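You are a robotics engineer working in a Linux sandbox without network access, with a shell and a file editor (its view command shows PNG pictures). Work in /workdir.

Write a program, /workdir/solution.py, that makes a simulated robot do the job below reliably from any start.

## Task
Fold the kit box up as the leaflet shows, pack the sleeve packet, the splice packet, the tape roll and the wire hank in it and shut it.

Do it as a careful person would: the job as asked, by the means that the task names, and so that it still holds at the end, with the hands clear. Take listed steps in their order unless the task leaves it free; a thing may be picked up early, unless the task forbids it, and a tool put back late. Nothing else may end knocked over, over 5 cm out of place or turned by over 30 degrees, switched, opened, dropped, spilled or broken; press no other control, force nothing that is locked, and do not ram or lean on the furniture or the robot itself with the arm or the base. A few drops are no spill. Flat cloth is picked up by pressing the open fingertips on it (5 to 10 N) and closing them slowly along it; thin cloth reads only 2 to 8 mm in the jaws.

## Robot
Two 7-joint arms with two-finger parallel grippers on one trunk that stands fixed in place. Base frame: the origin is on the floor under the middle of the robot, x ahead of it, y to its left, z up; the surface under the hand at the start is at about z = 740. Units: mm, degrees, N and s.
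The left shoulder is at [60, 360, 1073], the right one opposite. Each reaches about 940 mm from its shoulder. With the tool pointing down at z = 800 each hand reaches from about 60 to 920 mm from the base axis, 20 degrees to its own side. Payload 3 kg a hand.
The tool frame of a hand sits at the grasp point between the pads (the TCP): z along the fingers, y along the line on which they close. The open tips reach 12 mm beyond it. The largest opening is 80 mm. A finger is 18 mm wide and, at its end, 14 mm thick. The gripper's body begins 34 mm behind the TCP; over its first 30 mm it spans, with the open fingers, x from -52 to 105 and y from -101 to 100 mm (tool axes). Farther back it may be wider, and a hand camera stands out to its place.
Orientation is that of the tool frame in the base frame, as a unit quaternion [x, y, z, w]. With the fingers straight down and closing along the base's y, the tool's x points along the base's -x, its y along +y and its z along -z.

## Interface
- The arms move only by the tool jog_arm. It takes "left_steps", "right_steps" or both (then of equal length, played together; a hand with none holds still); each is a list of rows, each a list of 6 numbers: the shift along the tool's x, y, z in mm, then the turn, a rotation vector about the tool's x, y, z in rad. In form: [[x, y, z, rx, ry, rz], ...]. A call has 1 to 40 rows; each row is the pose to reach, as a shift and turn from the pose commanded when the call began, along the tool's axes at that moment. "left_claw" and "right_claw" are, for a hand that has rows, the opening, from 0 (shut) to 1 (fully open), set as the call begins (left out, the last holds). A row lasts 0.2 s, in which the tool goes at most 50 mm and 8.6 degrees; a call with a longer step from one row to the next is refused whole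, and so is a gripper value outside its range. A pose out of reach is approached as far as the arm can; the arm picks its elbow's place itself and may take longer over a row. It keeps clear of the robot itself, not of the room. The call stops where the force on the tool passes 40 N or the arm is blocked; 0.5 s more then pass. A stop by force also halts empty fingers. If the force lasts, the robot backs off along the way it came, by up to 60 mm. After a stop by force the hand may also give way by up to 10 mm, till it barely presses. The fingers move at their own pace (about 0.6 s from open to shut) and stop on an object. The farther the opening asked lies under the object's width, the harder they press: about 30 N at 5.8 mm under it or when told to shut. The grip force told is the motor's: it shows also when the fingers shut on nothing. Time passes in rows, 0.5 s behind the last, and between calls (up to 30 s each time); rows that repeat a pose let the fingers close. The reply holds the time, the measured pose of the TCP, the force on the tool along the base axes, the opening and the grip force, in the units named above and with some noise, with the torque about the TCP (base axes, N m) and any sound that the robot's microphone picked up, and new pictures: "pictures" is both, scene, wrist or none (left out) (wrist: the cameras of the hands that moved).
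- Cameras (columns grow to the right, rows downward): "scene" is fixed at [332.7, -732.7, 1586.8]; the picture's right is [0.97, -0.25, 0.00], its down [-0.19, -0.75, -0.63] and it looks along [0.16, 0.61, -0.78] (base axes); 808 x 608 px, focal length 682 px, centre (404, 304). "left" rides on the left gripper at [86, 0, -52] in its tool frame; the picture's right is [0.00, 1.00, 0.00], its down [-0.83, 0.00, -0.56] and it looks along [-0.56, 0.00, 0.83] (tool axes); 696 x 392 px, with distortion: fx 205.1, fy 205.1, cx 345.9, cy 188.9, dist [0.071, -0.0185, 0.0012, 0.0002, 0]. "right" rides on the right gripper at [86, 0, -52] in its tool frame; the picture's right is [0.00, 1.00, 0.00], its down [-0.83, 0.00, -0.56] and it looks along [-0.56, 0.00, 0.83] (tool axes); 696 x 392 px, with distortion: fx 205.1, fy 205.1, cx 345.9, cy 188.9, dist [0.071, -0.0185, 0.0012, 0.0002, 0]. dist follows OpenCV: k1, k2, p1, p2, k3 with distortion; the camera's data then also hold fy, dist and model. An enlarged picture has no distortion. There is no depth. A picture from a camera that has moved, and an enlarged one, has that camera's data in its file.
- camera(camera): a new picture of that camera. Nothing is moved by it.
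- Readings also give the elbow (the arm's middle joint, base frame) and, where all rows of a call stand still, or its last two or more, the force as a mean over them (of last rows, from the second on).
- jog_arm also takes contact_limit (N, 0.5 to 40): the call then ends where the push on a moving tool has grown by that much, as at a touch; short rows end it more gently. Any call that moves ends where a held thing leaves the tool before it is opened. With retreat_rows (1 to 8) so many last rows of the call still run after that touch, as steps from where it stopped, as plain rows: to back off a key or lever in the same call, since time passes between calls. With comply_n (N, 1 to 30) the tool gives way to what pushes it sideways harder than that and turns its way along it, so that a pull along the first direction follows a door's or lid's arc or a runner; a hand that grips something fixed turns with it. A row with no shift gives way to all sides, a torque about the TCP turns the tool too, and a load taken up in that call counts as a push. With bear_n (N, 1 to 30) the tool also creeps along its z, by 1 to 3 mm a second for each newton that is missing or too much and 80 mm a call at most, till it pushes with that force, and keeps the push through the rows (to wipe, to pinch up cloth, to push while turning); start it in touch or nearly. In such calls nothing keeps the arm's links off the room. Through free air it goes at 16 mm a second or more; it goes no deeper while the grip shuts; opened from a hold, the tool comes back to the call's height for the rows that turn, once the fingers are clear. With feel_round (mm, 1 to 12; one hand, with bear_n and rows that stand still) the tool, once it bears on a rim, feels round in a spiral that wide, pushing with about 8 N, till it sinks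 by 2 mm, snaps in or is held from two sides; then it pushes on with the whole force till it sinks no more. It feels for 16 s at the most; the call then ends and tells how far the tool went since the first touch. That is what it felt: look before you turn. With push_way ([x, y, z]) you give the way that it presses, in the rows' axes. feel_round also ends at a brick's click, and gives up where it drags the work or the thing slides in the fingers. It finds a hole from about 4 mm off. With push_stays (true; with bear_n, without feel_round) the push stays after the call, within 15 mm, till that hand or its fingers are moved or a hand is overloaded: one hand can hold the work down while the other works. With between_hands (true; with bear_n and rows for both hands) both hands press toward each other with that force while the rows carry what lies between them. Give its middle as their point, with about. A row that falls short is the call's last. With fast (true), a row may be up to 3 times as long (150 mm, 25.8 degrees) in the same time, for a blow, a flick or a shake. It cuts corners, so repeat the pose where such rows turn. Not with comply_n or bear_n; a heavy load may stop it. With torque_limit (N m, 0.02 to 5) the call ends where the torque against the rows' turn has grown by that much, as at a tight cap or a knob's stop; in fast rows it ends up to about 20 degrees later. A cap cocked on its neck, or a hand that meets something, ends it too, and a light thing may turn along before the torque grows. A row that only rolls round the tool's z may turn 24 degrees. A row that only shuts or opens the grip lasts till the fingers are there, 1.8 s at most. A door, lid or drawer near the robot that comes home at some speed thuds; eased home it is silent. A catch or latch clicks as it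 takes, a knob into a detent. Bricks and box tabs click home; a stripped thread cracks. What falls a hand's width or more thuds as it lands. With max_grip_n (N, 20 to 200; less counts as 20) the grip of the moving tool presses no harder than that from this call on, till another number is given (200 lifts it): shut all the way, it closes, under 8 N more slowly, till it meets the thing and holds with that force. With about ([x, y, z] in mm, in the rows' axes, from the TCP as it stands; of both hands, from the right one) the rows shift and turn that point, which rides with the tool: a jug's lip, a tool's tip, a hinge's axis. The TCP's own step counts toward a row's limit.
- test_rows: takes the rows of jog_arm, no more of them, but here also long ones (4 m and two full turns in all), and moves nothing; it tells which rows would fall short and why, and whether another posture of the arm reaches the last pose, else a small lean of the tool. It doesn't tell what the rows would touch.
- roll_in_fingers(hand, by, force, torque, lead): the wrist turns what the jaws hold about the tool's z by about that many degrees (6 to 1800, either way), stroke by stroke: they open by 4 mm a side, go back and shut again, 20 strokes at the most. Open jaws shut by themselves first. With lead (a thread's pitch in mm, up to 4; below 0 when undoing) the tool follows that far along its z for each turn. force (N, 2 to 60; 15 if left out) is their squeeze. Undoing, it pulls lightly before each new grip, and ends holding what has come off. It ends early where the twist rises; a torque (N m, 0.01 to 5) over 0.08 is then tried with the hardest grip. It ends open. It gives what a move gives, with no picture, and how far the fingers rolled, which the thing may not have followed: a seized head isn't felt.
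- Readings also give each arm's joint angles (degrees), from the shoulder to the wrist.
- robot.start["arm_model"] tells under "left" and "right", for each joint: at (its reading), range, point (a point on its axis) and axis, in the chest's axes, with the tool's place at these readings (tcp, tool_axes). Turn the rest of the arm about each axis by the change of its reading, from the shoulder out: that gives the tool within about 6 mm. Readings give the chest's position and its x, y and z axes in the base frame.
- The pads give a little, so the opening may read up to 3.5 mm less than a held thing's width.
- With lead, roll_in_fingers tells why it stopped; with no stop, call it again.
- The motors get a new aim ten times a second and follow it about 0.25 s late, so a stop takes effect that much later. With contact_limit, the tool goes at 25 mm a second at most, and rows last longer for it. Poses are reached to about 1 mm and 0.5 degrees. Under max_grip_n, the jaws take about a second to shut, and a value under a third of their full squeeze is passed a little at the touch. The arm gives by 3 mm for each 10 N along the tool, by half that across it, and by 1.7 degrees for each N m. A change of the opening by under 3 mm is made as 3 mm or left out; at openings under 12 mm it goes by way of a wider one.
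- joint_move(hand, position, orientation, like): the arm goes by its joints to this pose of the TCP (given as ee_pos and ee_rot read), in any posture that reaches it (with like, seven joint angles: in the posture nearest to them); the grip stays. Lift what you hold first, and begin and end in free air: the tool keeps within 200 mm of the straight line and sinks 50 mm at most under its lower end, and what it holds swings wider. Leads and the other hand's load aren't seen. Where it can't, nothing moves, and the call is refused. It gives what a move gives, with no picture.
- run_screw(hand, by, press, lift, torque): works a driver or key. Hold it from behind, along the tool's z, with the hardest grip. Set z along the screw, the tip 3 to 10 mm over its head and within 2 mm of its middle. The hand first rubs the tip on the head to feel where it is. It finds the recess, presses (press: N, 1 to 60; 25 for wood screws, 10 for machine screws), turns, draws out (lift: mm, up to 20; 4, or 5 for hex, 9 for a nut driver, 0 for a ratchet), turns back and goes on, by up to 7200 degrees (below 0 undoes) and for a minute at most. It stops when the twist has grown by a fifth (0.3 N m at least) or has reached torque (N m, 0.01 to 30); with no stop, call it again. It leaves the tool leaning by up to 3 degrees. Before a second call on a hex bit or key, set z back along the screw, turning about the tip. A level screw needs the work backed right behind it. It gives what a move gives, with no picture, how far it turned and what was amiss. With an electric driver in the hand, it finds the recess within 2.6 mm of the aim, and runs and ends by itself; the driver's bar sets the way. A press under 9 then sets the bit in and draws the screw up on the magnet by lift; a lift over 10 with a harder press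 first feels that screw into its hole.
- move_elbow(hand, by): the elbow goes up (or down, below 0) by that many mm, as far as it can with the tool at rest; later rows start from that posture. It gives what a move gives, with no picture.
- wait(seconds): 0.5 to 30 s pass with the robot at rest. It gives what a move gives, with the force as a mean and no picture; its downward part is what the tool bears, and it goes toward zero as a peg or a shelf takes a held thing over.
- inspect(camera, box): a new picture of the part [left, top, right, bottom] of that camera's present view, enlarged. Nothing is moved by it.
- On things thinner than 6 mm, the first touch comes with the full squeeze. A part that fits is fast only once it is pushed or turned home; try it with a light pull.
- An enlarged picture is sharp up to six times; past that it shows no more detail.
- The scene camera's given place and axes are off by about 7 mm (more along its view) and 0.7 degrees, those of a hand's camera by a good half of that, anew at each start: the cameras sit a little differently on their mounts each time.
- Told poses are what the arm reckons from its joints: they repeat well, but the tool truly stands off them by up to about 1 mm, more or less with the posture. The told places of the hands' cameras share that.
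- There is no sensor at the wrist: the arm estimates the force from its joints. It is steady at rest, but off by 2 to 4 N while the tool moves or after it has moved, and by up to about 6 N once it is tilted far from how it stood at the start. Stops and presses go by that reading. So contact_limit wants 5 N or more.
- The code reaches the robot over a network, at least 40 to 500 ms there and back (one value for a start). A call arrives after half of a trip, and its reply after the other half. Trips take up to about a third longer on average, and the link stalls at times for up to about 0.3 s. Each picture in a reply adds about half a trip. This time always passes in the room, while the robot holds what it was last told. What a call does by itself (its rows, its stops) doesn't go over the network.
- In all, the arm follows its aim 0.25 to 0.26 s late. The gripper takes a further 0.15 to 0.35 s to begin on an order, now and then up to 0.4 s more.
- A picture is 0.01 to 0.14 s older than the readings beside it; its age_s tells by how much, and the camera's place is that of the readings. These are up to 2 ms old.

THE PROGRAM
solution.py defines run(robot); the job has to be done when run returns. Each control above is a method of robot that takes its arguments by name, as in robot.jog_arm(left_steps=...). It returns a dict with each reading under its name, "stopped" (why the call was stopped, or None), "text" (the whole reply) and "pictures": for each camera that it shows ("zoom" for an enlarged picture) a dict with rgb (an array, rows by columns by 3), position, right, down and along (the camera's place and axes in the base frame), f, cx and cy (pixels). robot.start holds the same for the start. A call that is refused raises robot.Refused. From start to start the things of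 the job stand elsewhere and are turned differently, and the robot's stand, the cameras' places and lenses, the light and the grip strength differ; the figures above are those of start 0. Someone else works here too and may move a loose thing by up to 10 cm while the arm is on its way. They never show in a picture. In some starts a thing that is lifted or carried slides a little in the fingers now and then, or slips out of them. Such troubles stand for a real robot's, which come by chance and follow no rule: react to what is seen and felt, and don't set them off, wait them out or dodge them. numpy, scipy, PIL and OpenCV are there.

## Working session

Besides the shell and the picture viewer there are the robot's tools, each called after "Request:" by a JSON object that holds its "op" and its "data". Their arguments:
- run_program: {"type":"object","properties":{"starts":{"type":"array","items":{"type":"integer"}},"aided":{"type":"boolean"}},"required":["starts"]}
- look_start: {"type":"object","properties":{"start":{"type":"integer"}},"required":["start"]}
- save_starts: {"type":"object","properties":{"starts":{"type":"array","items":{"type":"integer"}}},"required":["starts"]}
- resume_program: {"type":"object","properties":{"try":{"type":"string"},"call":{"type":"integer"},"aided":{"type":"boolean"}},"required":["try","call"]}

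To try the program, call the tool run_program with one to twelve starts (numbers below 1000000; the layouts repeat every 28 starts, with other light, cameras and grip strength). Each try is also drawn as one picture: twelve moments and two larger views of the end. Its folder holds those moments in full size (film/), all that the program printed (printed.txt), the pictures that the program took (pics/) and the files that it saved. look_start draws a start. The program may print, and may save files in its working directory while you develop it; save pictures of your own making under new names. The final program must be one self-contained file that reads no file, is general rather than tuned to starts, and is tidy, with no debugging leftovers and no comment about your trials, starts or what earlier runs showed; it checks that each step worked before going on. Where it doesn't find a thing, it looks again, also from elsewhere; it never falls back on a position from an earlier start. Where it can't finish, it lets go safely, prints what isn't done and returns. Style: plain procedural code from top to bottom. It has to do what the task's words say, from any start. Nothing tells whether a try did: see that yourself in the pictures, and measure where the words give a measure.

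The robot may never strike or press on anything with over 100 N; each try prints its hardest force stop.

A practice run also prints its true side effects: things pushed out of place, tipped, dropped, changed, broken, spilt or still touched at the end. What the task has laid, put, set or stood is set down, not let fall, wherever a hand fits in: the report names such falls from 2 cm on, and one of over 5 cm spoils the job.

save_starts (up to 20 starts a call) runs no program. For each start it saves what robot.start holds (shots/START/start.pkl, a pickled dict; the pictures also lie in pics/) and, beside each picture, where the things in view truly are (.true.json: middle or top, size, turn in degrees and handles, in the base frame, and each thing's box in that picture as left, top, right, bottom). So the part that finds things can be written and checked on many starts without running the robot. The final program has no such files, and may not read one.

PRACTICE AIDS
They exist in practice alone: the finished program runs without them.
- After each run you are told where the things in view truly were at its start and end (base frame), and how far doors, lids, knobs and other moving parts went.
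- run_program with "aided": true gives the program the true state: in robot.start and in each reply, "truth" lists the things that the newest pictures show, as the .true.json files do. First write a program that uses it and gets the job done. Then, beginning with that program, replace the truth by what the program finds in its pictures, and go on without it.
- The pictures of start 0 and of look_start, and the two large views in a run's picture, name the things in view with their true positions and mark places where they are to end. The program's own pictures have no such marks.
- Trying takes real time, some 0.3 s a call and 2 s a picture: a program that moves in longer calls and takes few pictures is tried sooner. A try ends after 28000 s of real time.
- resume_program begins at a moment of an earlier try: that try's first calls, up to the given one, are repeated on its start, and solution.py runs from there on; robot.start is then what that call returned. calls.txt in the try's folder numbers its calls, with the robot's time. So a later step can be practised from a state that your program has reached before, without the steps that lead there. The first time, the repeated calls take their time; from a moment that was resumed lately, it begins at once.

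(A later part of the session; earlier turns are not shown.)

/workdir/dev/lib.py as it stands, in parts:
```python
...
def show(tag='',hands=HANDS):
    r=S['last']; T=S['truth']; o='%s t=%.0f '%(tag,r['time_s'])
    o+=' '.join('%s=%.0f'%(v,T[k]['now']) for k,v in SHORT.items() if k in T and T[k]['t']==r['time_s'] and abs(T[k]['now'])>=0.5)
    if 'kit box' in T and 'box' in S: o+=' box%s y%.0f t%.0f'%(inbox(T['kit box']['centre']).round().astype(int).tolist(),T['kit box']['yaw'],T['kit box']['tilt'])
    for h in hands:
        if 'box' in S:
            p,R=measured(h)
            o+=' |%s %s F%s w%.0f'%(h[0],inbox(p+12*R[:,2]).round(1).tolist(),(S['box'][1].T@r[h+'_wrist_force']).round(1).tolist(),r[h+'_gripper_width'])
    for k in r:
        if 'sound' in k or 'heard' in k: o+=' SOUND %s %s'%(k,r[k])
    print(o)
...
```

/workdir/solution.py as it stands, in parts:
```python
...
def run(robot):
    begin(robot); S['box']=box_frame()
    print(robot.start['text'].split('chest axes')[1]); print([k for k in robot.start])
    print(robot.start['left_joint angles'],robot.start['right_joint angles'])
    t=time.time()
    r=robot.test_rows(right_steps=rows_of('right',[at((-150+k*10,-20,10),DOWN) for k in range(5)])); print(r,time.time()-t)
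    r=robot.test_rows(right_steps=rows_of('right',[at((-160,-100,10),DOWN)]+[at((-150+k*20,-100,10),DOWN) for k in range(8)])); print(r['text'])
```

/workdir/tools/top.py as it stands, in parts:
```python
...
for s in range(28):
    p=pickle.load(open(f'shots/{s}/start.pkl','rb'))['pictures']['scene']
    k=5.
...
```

View /workdir/view/s.png

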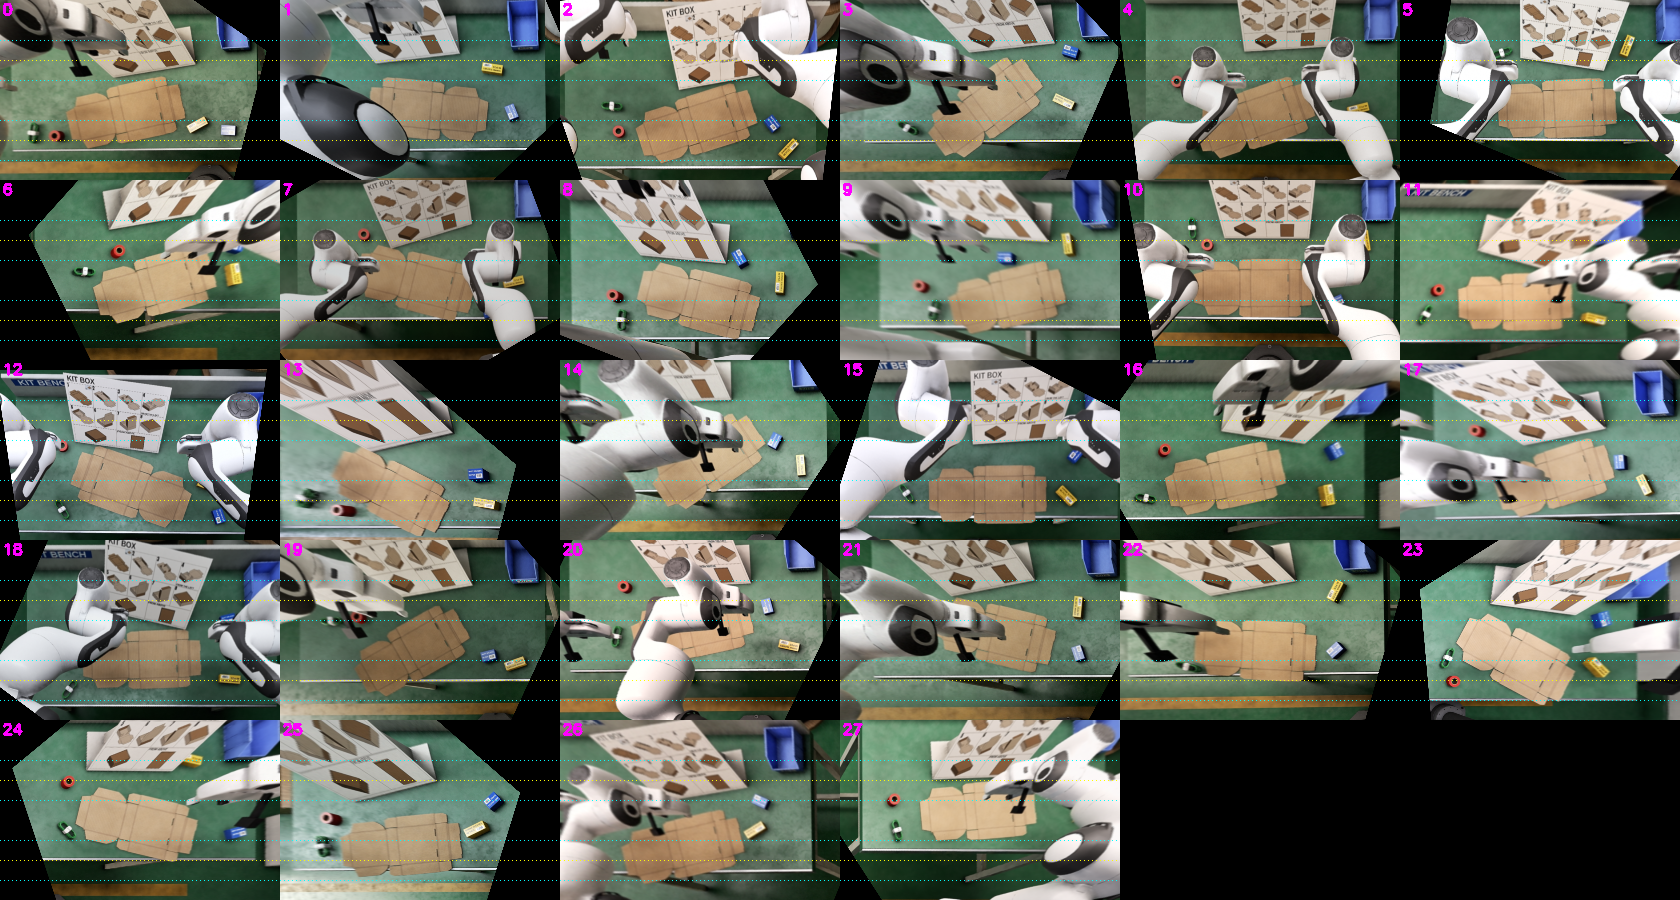

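```bash
cd /workdir
cat > tools/mock.py <<'E'
import pickle,numpy as np,sys
from scipy.spatial.transform import Rotation as Rot
from scipy.spatial import cKDTree
ST=pickle.load(open('/workdir/shots/0/start.pkl','rb')); AM=ST['arm_model']; CH=np.array([0,0,1073.])
def fk(h,q):
    m=AM[h]; R=np.eye(3); t=np.zeros(3); P=[];A=[]
    for i in range(7):
        p=np.array(m['point'][i]); a=np.array(m['axis'][i]); P.append(R@p+t+CH); A.append(R@a)
        Ri=Rot.from_rotvec(a*np.radians(q[i]-m['at'][i])).as_matrix(); t=R@(p-Ri@p)+t; R=R@Ri
    return R@m['tcp']+t+CH, R@np.array(m['tool_axes']).T, np.array(P),np.array(A)
def ik(h,q,p,R):
    q=np.array(q,float); lim=np.array(AM[h]['range']); home=np.array([0,0,0,125,0,55,0.])
    for it in range(30):
        p0,R0,P,A=fk(h,q); e=np.r_[(p-p0)/1000,Rot.from_matrix(R@R0.T).as_rotvec()]
        if it>0 and np.abs(e).max()<2e-4: break
        J=np.r_[np.cross(A,(p0-P)/1000).T,A.T]; Ji=J.T@np.linalg.inv(J@J.T+1e-4*np.eye(6))
        d=Ji@e
        if it==0: d+=(np.eye(7)-Ji@J)@(np.radians(home-q)*[1,1,1,1,1,1,0.3])*.05
        q=np.clip(q+np.degrees(d)*min(1,.3/max(1e-9,np.abs(d).max())),lim[:,0]+2,lim[:,1]-2)
    return q,np.linalg.norm(e[:3])*1000+np.degrees(np.linalg.norm(e[3:]))
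def grid(x,y,z,s=10):
    g=[np.linspace(a,b,max(2,int((b-a)/s)+1)) for a,b in (x,y,z)]; G=np.stack(np.meshgrid(*g,indexing='ij'),-1); m=np.ones(G.shape[:3],bool); m[1:-1,1:-1,1:-1]=0
    return G[m]
def cyl(p,a,t0,t1,r,s=12):
    u=np.cross(a,[.3,.5,.81]);u/=np.linalg.norm(u);v=np.cross(a,u); out=[]
    for t in np.linspace(t0,t1,max(2,int(abs(t1-t0)/s))):
        for rr in ([r] if t not in (t0,t1) else [r*.9,r*.6,r*.3]):
            th=np.linspace(0,6.283,int(6.283*rr/s)+2); out.append(p+a*t+rr*(np.outer(np.cos(th),u)+np.outer(np.sin(th),v)))
    return np.vstack(out)
b=grid((-1,1),(-101,101),(-105,-34)); b[:,0]*=np.interp(b[:,2],[-105,-34],[30,19])
HANDP={'body':b,'cam':np.vstack([grid((68,107),(-14,14),(-74,-36)),grid((30,70),(-6,6),(-95,-65))]),'black':grid((-52,-30),(-14,14),(-80,-42)),
 'l7':np.vstack([cyl(np.zeros(3),np.array([0,0,1.]),-290,-105,45),grid((-38,38),(-88,-40),(-145,-110))])}
def parts(h,q,w):
    p,R,P,A=fk(h,q); o={k:v@R.T+p for k,v in HANDP.items()}
    f=np.vstack([grid((-9,9),(w/2,w/2+14.5),(-5,12),6),grid((-10,10),(w/2,w/2+26),(-34,-15),6)]); o['fing']=np.vstack([f,f*[1,-1,1]])@R.T+p
    a6=A[5]; a5=A[4]*np.sign(A[4]@(P[4]-P[3])); r=P[6]-P[5]; r-=A[6]*(r@A[6]); r/=np.linalg.norm(r)
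    o['l6']=np.vstack([cyl(P[5],a6,-45,50,50),cyl(P[5]+r*88,a6,0,80,42)])
    o['l5']=np.vstack([cyl(P[5],a6,-125,-45,48),cyl(P[5]-a6*85,a5,-170,0,35),cyl(P[5],a5,-384,-190,58)])
    o['elbow']=cyl(P[3],A[3],-100,100,58)
    return o
def gap(q,w):
    L=parts('left',q['left'],w['left']);Rr=parts('right',q['right'],w['right'])
    la=np.vstack(list(L.values()));ra=np.vstack(list(Rr.values()));ln=np.repeat(list(L),[len(v) for v in L.values()]);rn=np.repeat(list(Rr),[len(v) for v in Rr.values()])
    d,i=cKDTree(la).query(ra,distance_upper_bound=80); j=d.argmin()
    al=np.vstack([la[ln!='fing'],ra[rn!='fing']])
    return (d[j],ln[i[j]]+'/'+rn[j]) if np.isfinite(d[j]) else (80,''), al[:,2].min()-740, (np.vstack([la,ra])@[1,0,-.65]).max()+.65*740
class Mock:
    class Refused(Exception): pass
    def __init__(s):
        s.q={h:np.array(AM[h]['at']) for h in AM}; s.w={h:80 for h in AM}; s.cmd={h:fk(h,s.q[h])[:2] for h in AM}; s.t=0; s.start=s.read(); s.reset()
    def reset(s): s.st=dict(gap=(99,''),low=999,err=0,lim=(999,''),far=0)
    def report(s,n): 
        t=s.st; print('%-14s t=%.0f gap %.0f %s low %.0f err %.1f lim %.0f %s leafX %.0f'%(n,s.t,*t['gap'],t['low'],t['err'],*t['lim'],t['far']-s.bx),file=sys.stderr); s.reset()
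    def read(s):
        r={'stopped':None,'text':'','time_s':s.t,'pictures':{}}
        for h in AM:
            p,R=s.cmd[h]; r.update({h+'_ee_pos':p.tolist(),h+'_ee_rot':Rot.from_matrix(R).as_quat().tolist(),h+'_wrist_force':[0,0,0],h+'_gripper_width':s.w[h],h+'_joint angles':s.q[h].tolist(),h+'_grasp_force':0})
        return r
    def wait(s,seconds): s.t+=seconds; return s.read()
    def jog_arm(s,**k):
        c0=dict(s.cmd); hs=[h for h in AM if h+'_steps' in k]; n=len(k[hs[0]+'_steps']); s.t+=.2*n+.8; s.calls=getattr(s,'calls',0)+1
        for h in hs:
            if h+'_claw' in k: s.w[h]=80*k[h+'_claw']
        for i in range(n):
            for h in hs:
                r=np.array(k[h+'_steps'][i]); p,R=c0[h]; new=(p+R@r[:3],R@Rot.from_rotvec(r[3:]).as_matrix())
                assert np.linalg.norm(new[0]-s.cmd[h][0])<=50.01
                s.cmd[h]=new; s.q[h],e=ik(h,s.q[h],*new); s.st['err']=max(s.st['err'],e)
                lim=np.array(AM[h]['range']); m=np.minimum(s.q[h]-lim[:,0],lim[:,1]-s.q[h]); s.st['lim']=min(s.st['lim'],(m.min(),'%s%d'%(h[0],m.argmin()+1)))
            if i%3==0 or i==n-1:
                g,low,far=gap(s.q,s.w); s.st['gap']=min(s.st['gap'],(g[0],g[1]+'@%d.%d'%(s.calls,i))); s.st['low']=min(s.st['low'],low); s.st['far']=max(s.st['far'],far)
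        return s.read()
if __name__=='__main__':
    q={'left':[31.8, 86.9, 35.2, 25.9, -37.4, 72.0, 33.1],'right':[18.2, 24.8, 7.6, 146.3, -19.8, 9.7, 58.3]}
    print(gap(q,{'left':80,'right':80}))
    for h in q:
        p,R,_,_=fk(h,q[h]); q0=np.array(AM[h]['at']); p0,R0,_,_=fk(h,q0)
        for t in np.linspace(0,1,20): q0,e=ik(h,q0,p0+(p-p0)*t,R0@Rot.from_rotvec(t*Rot.from_matrix(R0.T@R).as_rotvec()).as_matrix())
        print(p.round(),q0.round())
E
python3 tools/mock.py
```

```text
((np.float64(3.0020373526970094), 'l5/l7'), np.float64(46.639638405785945), np.float64(682.0142982548244))
[ 665. -162.  760.] [ 38.  81.   9.  32. -10.  67.  29.]
[ 436. -145.  753.] [ 25.  24.   3. 147.  -9.   9.  50.]
```

```bash
cd /workdir && ls && cat dev/lib.py && cat tools/mk.sh && ls runs
```

```text
dev
pics
runs
shots
solution.py
start0
tools
view
import numpy as np, pickle, cv2
from PIL import Image
from scipy.spatial.transform import Rotation as Rot
S = dict(robot=None, last=None, cmd={}, truth={})
HANDS=('left','right')
def rot(axis,deg):
    a={'x':[1,0,0],'y':[0,1,0],'z':[0,0,1]}.get(axis) if isinstance(axis,str) else axis
    a=np.array(a,float)
    return Rot.from_rotvec(a/np.linalg.norm(a)*np.radians(deg)).as_matrix()
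DOWN=np.diag([-1.,1,-1])
def note(r):
    if 'left_ee_pos' in r: S['last']=r
    for t in r.get('truth') or []: S['truth'][t['name'].replace('kit box ','')]=dict(t,t=S['last']['time_s'])
    return r
def measured(h):
    r=S['last']; return np.array(r[h+'_ee_pos'],float),Rot.from_quat(r[h+'_ee_rot']).as_matrix()
def sync(*hs):
    for h in hs or HANDS: S['cmd'][h]=measured(h)
def begin(robot):
    S['robot']=robot; note(robot.start)
    if S['last'] is None: note(robot.wait(seconds=0.5))
    sync()
def between(a,b,t):
    rv=Rot.from_matrix(a[1].T@b[1]).as_rotvec()
    return a[0]+(b[0]-a[0])*t, a[1]@Rot.from_rotvec(rv*t).as_matrix()
def ang(a,b): return np.degrees(Rot.from_matrix(a.T@b).magnitude())
def dense(paths,mm,deg):
    n=max(len(p) for p in paths.values()); out={h:[] for h in paths}; cur={h:S['cmd'][h] for h in paths}
    for i in range(n):
        nxt={h:paths[h][min(i,len(paths[h])-1)] for h in paths}
        k=max(1,*[int(np.ceil(max(np.linalg.norm(nxt[h][0]-cur[h][0])/mm,ang(cur[h][1],nxt[h][1])/deg)-1e-6)) for h in paths])
        for h in paths: out[h]+=[between(cur[h],nxt[h],(j+1)/k) for j in range(k)]
        cur=nxt
    return out
def rows_of(h,poses):
    p0,R0=S['cmd'][h]
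    return [[float(x) for x in np.r_[R0.T@(p-p0),Rot.from_matrix(R0.T@R).as_rotvec()]] for p,R in poses]
def move(paths,mm=40,deg=8,claw=None,**kw):
    d=dense(paths,mm,deg); n=len(next(iter(d.values()))); pics=kw.pop('pictures',None)
    for i in range(0,n,40):
        a=dict(kw)
        for h in d:
            a[h+'_steps']=rows_of(h,d[h][i:i+40])
            if claw and h in claw: a[h+'_claw']=claw[h]/80.
        if pics and i+40>=n: a['pictures']=pics
        r=note(S['robot'].jog_arm(**a))
        for h in d: S['cmd'][h]=d[h][i:i+40][-1]
        if r['stopped']:
            print('  STOP',r['stopped'][:100]); sync(*(HANDS if 'measured' in r['stopped'] else d)); break
    return r
def box_frame():
    t=S['truth']['kit box']; T=S['truth']
    yaw=t['yaw']
    c=np.array(t['centre']); c[2]=740
    return c,rot('z',yaw)
def W(p,R=None):
    c,B=S['box']; p=c+B@np.array(p,float)
    return p if R is None else (p,B@R)
def inbox(p):
    c,B=S['box']; return B.T@(np.array(p)-c)
SHORT={'left side':'Ls','right side':'Rs','left front ear':'Lf','right front ear':'Rf','left back ear':'Lb','right back ear':'Rb','front wall':'F','wall top':'T','inner wall':'I','back wall':'B','lid':'Lid','left lid wing':'Lw','right lid wing':'Rw','lid flap':'Fl'}
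def show(tag='',hands=HANDS):
    r=S['last']; T=S['truth']; o='%s t=%.0f '%(tag,r['time_s'])
    o+=' '.join('%s=%.0f'%(v,T[k]['now']) for k,v in SHORT.items() if k in T and T[k]['t']==r['time_s'] and abs(T[k]['now'])>=0.5)
    if 'kit box' in T and 'box' in S: o+=' box%s y%.0f t%.0f'%(inbox(T['kit box']['centre']).round().astype(int).tolist(),T['kit box']['yaw'],T['kit box']['tilt'])
    for h in hands:
        if 'box' in S:
            p,R=measured(h)
            o+=' |%s %s F%s w%.0f'%(h[0],inbox(p+12*R[:,2]).round(1).tolist(),(S['box'][1].T@r[h+'_wrist_force']).round(1).tolist(),r[h+'_gripper_width'])
    for k in r:
        if 'sound' in k or 'heard' in k: o+=' SOUND %s %s'%(k,r[k])
    print(o)
def snap(name,cam='scene',at=None,half=200):
    rb=S['robot']
    if at is None: r=note(rb.camera(camera=cam)); p=r['pictures'][cam]
    else:
        if 'scene' not in S: S['scene']=(rb.start.get('pictures') or {}).get('scene') or rb.camera(camera='scene')['pictures']['scene']
        c=S['scene']; d=np.array(at)-c['position']; z=d@c['along']; u=d@c['right']/z*c['f']+c['cx']; v=d@c['down']/z*c['f']+c['cy']; w=half/z*c['f']
        r=note(rb.inspect(camera='scene',box=[int(max(0,u-w)),int(max(0,v-.75*w)),int(min(808,u+w)),int(min(608,v+.75*w))])); p=r['pictures']['zoom']
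    S['n']=S.get('n',0)+1
    Image.fromarray(p['rgb']).save('s%02d_%s.png'%(S['n'],name))
    return p
def at(p,R,off=(0,0,12)):
    """pose (base) that puts tool point off at box point p"""
    return W(np.array(p,float)-R@np.array(off,float),R)
def hold(h,n=2): return [S['cmd'][h]]*n
def tip(h,off=(0,0,12)):
    p,R=measured(h); return inbox(p+R@np.array(off,float))
def force(h): return S['box'][1].T@np.array(S['last'][h+'_wrist_force'])
def up(*hs,dz=80):
    return move({h:[(S['cmd'][h][0]+[0,0,dz],S['cmd'][h][1])] for h in hs})
def wait(t):
    while t>0: note(S['robot'].wait(seconds=min(30,max(.5,t)))); t-=30
#!/bin/bash
cat /workdir/dev/lib.py - > /workdir/solution.py
003_start12
004_start13
005_start10
006_start21
007_start21
008_start22
009_start22
010_start22
011_start22
012_start21
013_start21
014_start21
015_start21
016_start21
017_start21
018_start21
```

```bash
cd /workdir && cat tools/mock.py && cat tools/sheet.py && cat tools/geo.py && tail -n 80 solution.py
```

```text
import pickle,numpy as np,sys
from scipy.spatial.transform import Rotation as Rot
from scipy.spatial import cKDTree
ST=pickle.load(open('/workdir/shots/0/start.pkl','rb')); AM=ST['arm_model']; CH=np.array([0,0,1073.])
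def fk(h,q):
    m=AM[h]; R=np.eye(3); t=np.zeros(3); P=[];A=[]
    for i in range(7):
        p=np.array(m['point'][i]); a=np.array(m['axis'][i]); P.append(R@p+t+CH); A.append(R@a)
        Ri=Rot.from_rotvec(a*np.radians(q[i]-m['at'][i])).as_matrix(); t=R@(p-Ri@p)+t; R=R@Ri
    return R@m['tcp']+t+CH, R@np.array(m['tool_axes']).T, np.array(P),np.array(A)
def ik(h,q,p,R):
    q=np.array(q,float); lim=np.array(AM[h]['range']); home=np.array([0,0,0,125,0,55,0.])
    for it in range(30):
        p0,R0,P,A=fk(h,q); e=np.r_[(p-p0)/1000,Rot.from_matrix(R@R0.T).as_rotvec()]
        if it>0 and np.abs(e).max()<2e-4: break
        J=np.r_[np.cross(A,(p0-P)/1000).T,A.T]; Ji=J.T@np.linalg.inv(J@J.T+1e-4*np.eye(6))
        d=Ji@e
        if it==0: d+=(np.eye(7)-Ji@J)@(np.radians(home-q)*[1,1,1,1,1,1,0.3])*.05
        q=np.clip(q+np.degrees(d)*min(1,.3/max(1e-9,np.abs(d).max())),lim[:,0]+2,lim[:,1]-2)
    return q,np.linalg.norm(e[:3])*1000+np.degrees(np.linalg.norm(e[3:]))
def grid(x,y,z,s=10):
    g=[np.linspace(a,b,max(2,int((b-a)/s)+1)) for a,b in (x,y,z)]; G=np.stack(np.meshgrid(*g,indexing='ij'),-1); m=np.ones(G.shape[:3],bool); m[1:-1,1:-1,1:-1]=0
    return G[m]
def cyl(p,a,t0,t1,r,s=12):
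    u=np.cross(a,[.3,.5,.81]);u/=np.linalg.norm(u);v=np.cross(a,u); out=[]
    for t in np.linspace(t0,t1,max(2,int(abs(t1-t0)/s))):
        for rr in ([r] if t not in (t0,t1) else [r*.9,r*.6,r*.3]):
            th=np.linspace(0,6.283,int(6.283*rr/s)+2); out.append(p+a*t+rr*(np.outer(np.cos(th),u)+np.outer(np.sin(th),v)))
    return np.vstack(out)
b=grid((-1,1),(-101,101),(-105,-34)); b[:,0]*=np.interp(b[:,2],[-105,-34],[30,19])
HANDP={'body':b,'cam':np.vstack([grid((68,107),(-14,14),(-74,-36)),grid((30,70),(-6,6),(-95,-65))]),'black':grid((-52,-30),(-14,14),(-80,-42)),
 'l7':np.vstack([cyl(np.zeros(3),np.array([0,0,1.]),-290,-105,45),grid((-38,38),(-88,-40),(-145,-110))])}
def parts(h,q,w):
    p,R,P,A=fk(h,q); o={k:v@R.T+p for k,v in HANDP.items()}
    f=np.vstack([grid((-9,9),(w/2,w/2+14.5),(-5,12),6),grid((-10,10),(w/2,w/2+26),(-34,-15),6)]); o['fing']=np.vstack([f,f*[1,-1,1]])@R.T+p
    a6=A[5]; a5=A[4]*np.sign(A[4]@(P[4]-P[3])); r=P[6]-P[5]; r-=A[6]*(r@A[6]); r/=np.linalg.norm(r)
    o['l6']=np.vstack([cyl(P[5],a6,-45,50,50),cyl(P[5]+r*88,a6,0,80,42)])
    o['l5']=np.vstack([cyl(P[5],a6,-125,-45,48),cyl(P[5]-a6*85,a5,-170,0,35),cyl(P[5],a5,-384,-190,58)])
    o['elbow']=cyl(P[3],A[3],-100,100,58)
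    return o
def gap(q,w):
    L=parts('left',q['left'],w['left']);Rr=parts('right',q['right'],w['right'])
    la=np.vstack(list(L.values()));ra=np.vstack(list(Rr.values()));ln=np.repeat(list(L),[len(v) for v in L.values()]);rn=np.repeat(list(Rr),[len(v) for v in Rr.values()])
    d,i=cKDTree(la).query(ra,distance_upper_bound=80); j=d.argmin()
    al=np.vstack([la[ln!='fing'],ra[rn!='fing']])
    return (d[j],ln[i[j]]+'/'+rn[j]) if np.isfinite(d[j]) else (80,''), al[:,2].min()-740, (np.vstack([la,ra])@[1,0,-.65]).max()+.65*740
class Mock:
    class Refused(Exception): pass
    def __init__(s):
        s.q={h:np.array(AM[h]['at']) for h in AM}; s.w={h:80 for h in AM}; s.cmd={h:fk(h,s.q[h])[:2] for h in AM}; s.t=0; s.start=s.read(); s.reset()
    def reset(s): s.st=dict(gap=(99,''),low=999,err=0,lim=(999,''),far=0)
    def report(s,n): 
        t=s.st; print('%-14s t=%.0f gap %.0f %s low %.0f err %.1f lim %.0f %s leafX %.0f'%(n,s.t,*t['gap'],t['low'],t['err'],*t['lim'],t['far']-s.bx),file=sys.stderr); s.reset()
    def read(s):
        r={'stopped':None,'text':'','time_s':s.t,'pictures':{}}
        for h in AM:
            p,R=s.cmd[h]; r.update({h+'_ee_pos':p.tolist(),h+'_ee_rot':Rot.from_matrix(R).as_quat().tolist(),h+'_wrist_force':[0,0,0],h+'_gripper_width':s.w[h],h+'_joint angles':s.q[h].tolist(),h+'_grasp_force':0})
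        return r
    def wait(s,seconds): s.t+=seconds; return s.read()
    def jog_arm(s,**k):
        c0=dict(s.cmd); hs=[h for h in AM if h+'_steps' in k]; n=len(k[hs[0]+'_steps']); s.t+=.2*n+.8; s.calls=getattr(s,'calls',0)+1
        for h in hs:
            if h+'_claw' in k: s.w[h]=80*k[h+'_claw']
        for i in range(n):
            for h in hs:
                r=np.array(k[h+'_steps'][i]); p,R=c0[h]; new=(p+R@r[:3],R@Rot.from_rotvec(r[3:]).as_matrix())
                assert np.linalg.norm(new[0]-s.cmd[h][0])<=50.01
                s.cmd[h]=new; s.q[h],e=ik(h,s.q[h],*new); s.st['err']=max(s.st['err'],e)
                lim=np.array(AM[h]['range']); m=np.minimum(s.q[h]-lim[:,0],lim[:,1]-s.q[h]); s.st['lim']=min(s.st['lim'],(m.min(),'%s%d'%(h[0],m.argmin()+1)))
            if i%3==0 or i==n-1:
                g,low,far=gap(s.q,s.w); s.st['gap']=min(s.st['gap'],(g[0],g[1]+'@%d.%d'%(s.calls,i))); s.st['low']=min(s.st['low'],low); s.st['far']=max(s.st['far'],far)
        return s.read()
if __name__=='__main__':
    q={'left':[31.8, 86.9, 35.2, 25.9, -37.4, 72.0, 33.1],'right':[18.2, 24.8, 7.6, 146.3, -19.8, 9.7, 58.3]}
    print(gap(q,{'left':80,'right':80}))
    for h in q:
        p,R,_,_=fk(h,q[h]); q0=np.array(AM[h]['at']); p0,R0,_,_=fk(h,q0)
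        for t in np.linspace(0,1,20): q0,e=ik(h,q0,p0+(p-p0)*t,R0@Rot.from_rotvec(t*Rot.from_matrix(R0.T@R).as_rotvec()).as_matrix())
        print(p.round(),q0.round())
import sys,glob,os,numpy as np,cv2
from PIL import Image
# usage: sheet.py [run prefix|last] [glob] [cols] [width]
run=sys.argv[1] if len(sys.argv)>1 else 'last'
d=sorted(glob.glob('/workdir/runs/*'),key=os.path.getmtime)[-1] if run=='last' else glob.glob('/workdir/runs/%s*'%run)[0]
fs=[]
for g in (sys.argv[2] if len(sys.argv)>2 else 's[0-9]*.png').split(','): fs+=sorted(glob.glob(d+'/'+g))
cols=int(sys.argv[3]) if len(sys.argv)>3 else 3; w=int(sys.argv[4]) if len(sys.argv)>4 else 500
I=[]
for f in fs:
    im=Image.open(f).convert('RGB'); a=np.array(im.resize((w,int(w*im.height/im.width)),Image.LANCZOS))
    cv2.putText(a,os.path.basename(f)[:-4],(3,14),0,.5,(255,255,0),1); I.append(a)
h=max(a.shape[0] for a in I); I=[np.pad(a,((0,h-a.shape[0]),(0,0),(0,0))) for a in I]
while len(I)%cols: I.append(0*I[0])
Image.fromarray(np.vstack([np.hstack(I[i:i+cols]) for i in range(0,len(I),cols)])).save('/workdir/view/s.png'); print(d,len(fs))
import json,pickle,numpy as np,collections
acc=collections.defaultdict(lambda: collections.defaultdict(list))
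for s in range(28):
  T={}
  for c in ['scene','left','right']:
    d=json.load(open(f'shots/{s}/pics/000_{c}.true.json'))
    T.update({t['name']:t for t in d['things']})
  c=np.array(T['kit box']['centre']); 
  a=T.get('kit box lid flap',T.get('kit box lid')); b=T.get('kit box inner wall',T.get('kit box front wall',T['kit box']))
  if a is None: continue
  v=np.array(a['centre'])-np.array(b['centre']); yaw=np.arctan2(v[1],v[0])-np.pi/2
  R=np.array([[np.cos(yaw),-np.sin(yaw),0],[np.sin(yaw),np.cos(yaw),0],[0,0,1]])
  for n,t in T.items():
    if 'pivot' in t:
        acc[n]['c'].append(R.T@(np.array(t['centre'])-c)); acc[n]['p'].append(R.T@(np.array(t['pivot'])-c)); acc[n]['a'].append(R.T@np.array(t['axis']))
        acc[n]['so'].append(t['shut_open'])
        if 'handles' in t: acc[n]['h'].append(R.T@(np.array(t['handles'][0])-c))
  if 'leaflet' in T: print(s,'leaflet',R.T@(np.array(T['leaflet']['centre'])-c), T['leaflet']['yaw']-np.degrees(yaw))
for n in sorted(acc):
    print(n,len(acc[n]['c']),{k:np.round(np.mean(v,0),1).tolist() for k,v in acc[n].items()}, np.std(acc[n]['p'],0).round(1))
    sync()
def between(a,b,t):
    rv=Rot.from_matrix(a[1].T@b[1]).as_rotvec()
    return a[0]+(b[0]-a[0])*t, a[1]@Rot.from_rotvec(rv*t).as_matrix()
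def ang(a,b): return np.degrees(Rot.from_matrix(a.T@b).magnitude())
def dense(paths,mm,deg):
    n=max(len(p) for p in paths.values()); out={h:[] for h in paths}; cur={h:S['cmd'][h] for h in paths}
    for i in range(n):
        nxt={h:paths[h][min(i,len(paths[h])-1)] for h in paths}
        k=max(1,*[int(np.ceil(max(np.linalg.norm(nxt[h][0]-cur[h][0])/mm,ang(cur[h][1],nxt[h][1])/deg)-1e-6)) for h in paths])
        for h in paths: out[h]+=[between(cur[h],nxt[h],(j+1)/k) for j in range(k)]
        cur=nxt
    return out
def rows_of(h,poses):
    p0,R0=S['cmd'][h]
    return [[float(x) for x in np.r_[R0.T@(p-p0),Rot.from_matrix(R0.T@R).as_rotvec()]] for p,R in poses]
def move(paths,mm=40,deg=8,claw=None,**kw):
    d=dense(paths,mm,deg); n=len(next(iter(d.values()))); pics=kw.pop('pictures',None)
    for i in range(0,n,40):
        a=dict(kw)
        for h in d:
            a[h+'_steps']=rows_of(h,d[h][i:i+40])
            if claw and h in claw: a[h+'_claw']=claw[h]/80.
        if pics and i+40>=n: a['pictures']=pics
        r=note(S['robot'].jog_arm(**a))
        for h in d: S['cmd'][h]=d[h][i:i+40][-1]
        if r['stopped']:
            print('  STOP',r['stopped'][:100]); sync(*(HANDS if 'measured' in r['stopped'] else d)); break
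    return r
def box_frame():
    t=S['truth']['kit box']; T=S['truth']
    yaw=t['yaw']
    c=np.array(t['centre']); c[2]=740
    return c,rot('z',yaw)
def W(p,R=None):
    c,B=S['box']; p=c+B@np.array(p,float)
    return p if R is None else (p,B@R)
def inbox(p):
    c,B=S['box']; return B.T@(np.array(p)-c)
SHORT={'left side':'Ls','right side':'Rs','left front ear':'Lf','right front ear':'Rf','left back ear':'Lb','right back ear':'Rb','front wall':'F','wall top':'T','inner wall':'I','back wall':'B','lid':'Lid','left lid wing':'Lw','right lid wing':'Rw','lid flap':'Fl'}
def show(tag='',hands=HANDS):
    r=S['last']; T=S['truth']; o='%s t=%.0f '%(tag,r['time_s'])
    o+=' '.join('%s=%.0f'%(v,T[k]['now']) for k,v in SHORT.items() if k in T and T[k]['t']==r['time_s'] and abs(T[k]['now'])>=0.5)
    if 'kit box' in T and 'box' in S: o+=' box%s y%.0f t%.0f'%(inbox(T['kit box']['centre']).round().astype(int).tolist(),T['kit box']['yaw'],T['kit box']['tilt'])
    for h in hands:
        if 'box' in S:
            p,R=measured(h)
            o+=' |%s %s F%s w%.0f'%(h[0],inbox(p+12*R[:,2]).round(1).tolist(),(S['box'][1].T@r[h+'_wrist_force']).round(1).tolist(),r[h+'_gripper_width'])
    for k in r:
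        if 'sound' in k or 'heard' in k: o+=' SOUND %s %s'%(k,r[k])
    print(o)
def snap(name,cam='scene',at=None,half=200):
    rb=S['robot']
    if at is None: r=note(rb.camera(camera=cam)); p=r['pictures'][cam]
    else:
        if 'scene' not in S: S['scene']=(rb.start.get('pictures') or {}).get('scene') or rb.camera(camera='scene')['pictures']['scene']
        c=S['scene']; d=np.array(at)-c['position']; z=d@c['along']; u=d@c['right']/z*c['f']+c['cx']; v=d@c['down']/z*c['f']+c['cy']; w=half/z*c['f']
        r=note(rb.inspect(camera='scene',box=[int(max(0,u-w)),int(max(0,v-.75*w)),int(min(808,u+w)),int(min(608,v+.75*w))])); p=r['pictures']['zoom']
    S['n']=S.get('n',0)+1
    Image.fromarray(p['rgb']).save('s%02d_%s.png'%(S['n'],name))
    return p
def at(p,R,off=(0,0,12)):
    """pose (base) that puts tool point off at box point p"""
    return W(np.array(p,float)-R@np.array(off,float),R)
def hold(h,n=2): return [S['cmd'][h]]*n
def tip(h,off=(0,0,12)):
    p,R=measured(h); return inbox(p+R@np.array(off,float))
def force(h): return S['box'][1].T@np.array(S['last'][h+'_wrist_force'])
def up(*hs,dz=80):
    return move({h:[(S['cmd'][h][0]+[0,0,dz],S['cmd'][h][1])] for h in hs})
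def wait(t):
    while t>0: note(S['robot'].wait(seconds=min(30,max(.5,t)))); t-=30
import time
def run(robot):
    begin(robot); S['box']=box_frame()
    print(robot.start['text'].split('chest axes')[1]); print([k for k in robot.start])
    print(robot.start['left_joint angles'],robot.start['right_joint angles'])
    t=time.time()
    r=robot.test_rows(right_steps=rows_of('right',[at((-150+k*10,-20,10),DOWN) for k in range(5)])); print(r,time.time()-t)
    r=robot.test_rows(right_steps=rows_of('right',[at((-160,-100,10),DOWN)]+[at((-150+k*20,-100,10),DOWN) for k in range(8)])); print(r['text'])
```

View /workdir/start0/pics/000_scene.png

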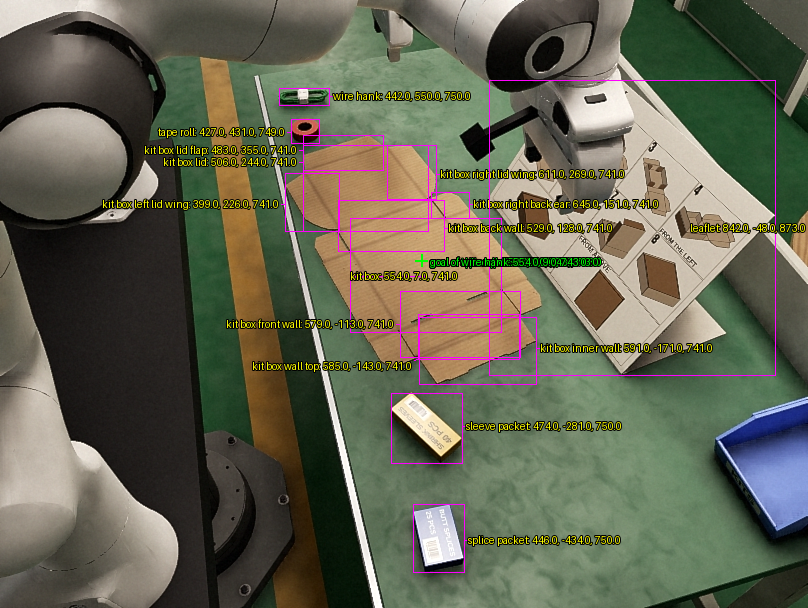

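```bash
cd /workdir && ls view pics && ls runs/010_start22 && cat runs/010_start22/calls.txt | head -20; python -c "
import json
d=json.load(open('shots/22/pics/000_scene.true.json'))
for t in d['things']: print(t)
"
```

```text
pics:

view:
blank.png
leaf.png
ov0.png
ov12.png
ov18.png
ov24.png
ov6.png
rect.png
s.png
calls.txt
film
film.png
pics
printed.txt
s01_a.png
s02_a.png
solution.py
1 3.7 s jog_arm
2 5.3 s jog_arm
3 7.3 s jog_arm
4 8.5 s jog_arm
5 12.4 s jog_arm
6 12.5 s camera
7 15.1 s jog_arm
8 16.9 s jog_arm
9 20.1 s jog_arm
10 22.4 s jog_arm
11 26.3 s jog_arm
12 29.3 s jog_arm
13 33.7 s jog_arm
14 37.1 s jog_arm
15 41.3 s jog_arm
16 45.1 s jog_arm
17 49.1 s jog_arm
18 69.7 s wait
19 73.5 s jog_arm
20 84.1 s wait
{'name': 'kit box', 'centre': [568.0, -83.0, 741.0], 'size': [183.0, 193.0, 3.0], 'yaw': -4.0, 'tilt': 0, 'foot_top_z': [740.0, 743.0], 'box': [294, 297, 427, 380]}
{'name': 'sleeve packet', 'centre': [850.0, -406.0, 750.0], 'size': [100.0, 40.0, 20.0], 'yaw': 152.0, 'tilt': 0, 'foot_top_z': [740.0, 760.0], 'box': [569, 407, 644, 445]}
{'name': 'kit box inside', 'top': [568.0, -81.0, 743.0], 'size': [156.0, 156.0], 'yaw': -4.0}
{'name': 'splice packet', 'centre': [564.0, -400.0, 750.0], 'size': [70.0, 48.0, 21.0], 'yaw': 131.0, 'tilt': 0, 'foot_top_z': [740.0, 761.0], 'box': [380, 439, 443, 491]}
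{'name': 'tape roll', 'centre': [736.0, 341.0, 749.0], 'size': [54.0, 54.0, 19.0], 'yaw': 98.0, 'tilt': 0, 'foot_top_z': [740.0, 759.0]}
{'name': 'wire hank', 'centre': [493.0, 312.0, 750.0], 'size': [108.0, 40.0, 20.0], 'yaw': 74.0, 'tilt': 0, 'foot_top_z': [740.0, 760.0], 'box': [262, 212, 284, 243]}
{'name': 'kit box lid flap', 'centre': [590.0, 271.0, 741.0], 'handles': [[591.0, 286.0, 741.0]], 'moves': 'turns', 'axis': [1.0, -0.06, 0.0], 'pivot': [589.0, 249.0, 741.0], 'now': 0.0, 'shut_open': [90.0, 0.0], 'box': [285, 225, 365, 243]}
{'name': 'kit box right lid wing', 'centre': [691.0, 155.0, 741.0], 'handles': [[708.0, 166.0, 741.0]], 'moves': 'turns', 'axis': [-0.06, -1.0, 0.0], 'pivot': [670.0, 152.0, 741.0], 'now': 0.0, 'shut_open': [90.0, 0.0], 'box': [383, 244, 407, 280]}
{'name': 'kit box lid', 'centre': [583.0, 158.0, 741.0], 'moves': 'turns', 'axis': [1.0, -0.06, 0.0], 'pivot': [578.0, 66.0, 741.0], 'now': 0.0, 'shut_open': [90.0, 0.0], 'box': [282, 234, 390, 293]}
{'name': 'kit box inner wall', 'centre': [557.0, -265.0, 741.0], 'handles': [[556.0, -283.0, 741.0]], 'moves': 'turns', 'axis': [-1.0, 0.06, 0.0], 'pivot': [559.0, -239.0, 741.0], 'now': 0.0, 'shut_open': [90.0, 0.0], 'box': [317, 386, 441, 427]}
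{'name': 'kit box wall top', 'centre': [559.0, -236.0, 741.0], 'moves': 'turns', 'axis': [-1.0, 0.06, 0.0], 'pivot': [559.0, -232.0, 741.0], 'now': -0.0, 'shut_open': [90.0, 0.0], 'box': [317, 383, 434, 403]}
{'name': 'kit box front wall', 'centre': [561.0, -206.0, 741.0], 'moves': 'turns', 'axis': [-1.0, 0.06, 0.0], 'pivot': [562.0, -179.0, 741.0], 'now': -0.0, 'shut_open': [90.0, 0.0], 'box': [310, 362, 436, 402]}
{'name': 'kit box left lid wing', 'centre': [476.0, 168.0, 741.0], 'handles': [[461.0, 181.0, 741.0]], 'moves': 'turns', 'axis': [0.06, 1.0, 0.0], 'pivot': [496.0, 163.0, 741.0], 'now': 0.0, 'shut_open': [90.0, 0.0], 'box': [261, 245, 293, 292]}
{'name': 'kit box left front ear', 'centre': [443.0, -198.0, 741.0], 'handles': [[452.0, -221.0, 741.0]], 'moves': 'turns', 'axis': [-1.0, 0.06, 0.0], 'pivot': [444.0, -169.0, 741.0], 'now': -0.0, 'shut_open': [90.0, 0.0], 'box': [276, 378, 313, 408]}
{'name': 'kit box back wall', 'centre': [576.0, 40.0, 741.0], 'moves': 'turns', 'axis': [1.0, -0.06, 0.0], 'pivot': [574.0, 13.0, 741.0], 'now': -0.0, 'shut_open': [90.0, 0.0], 'box': [291, 281, 399, 310]}
{'name': 'kit box right back ear', 'centre': [694.0, 32.0, 741.0], 'handles': [[691.0, 55.0, 741.0]], 'moves': 'turns', 'axis': [1.0, -0.06, 0.0], 'pivot': [693.0, 3.0, 741.0], 'now': 0.0, 'shut_open': [90.0, 0.0], 'box': [394, 277, 427, 297]}
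```

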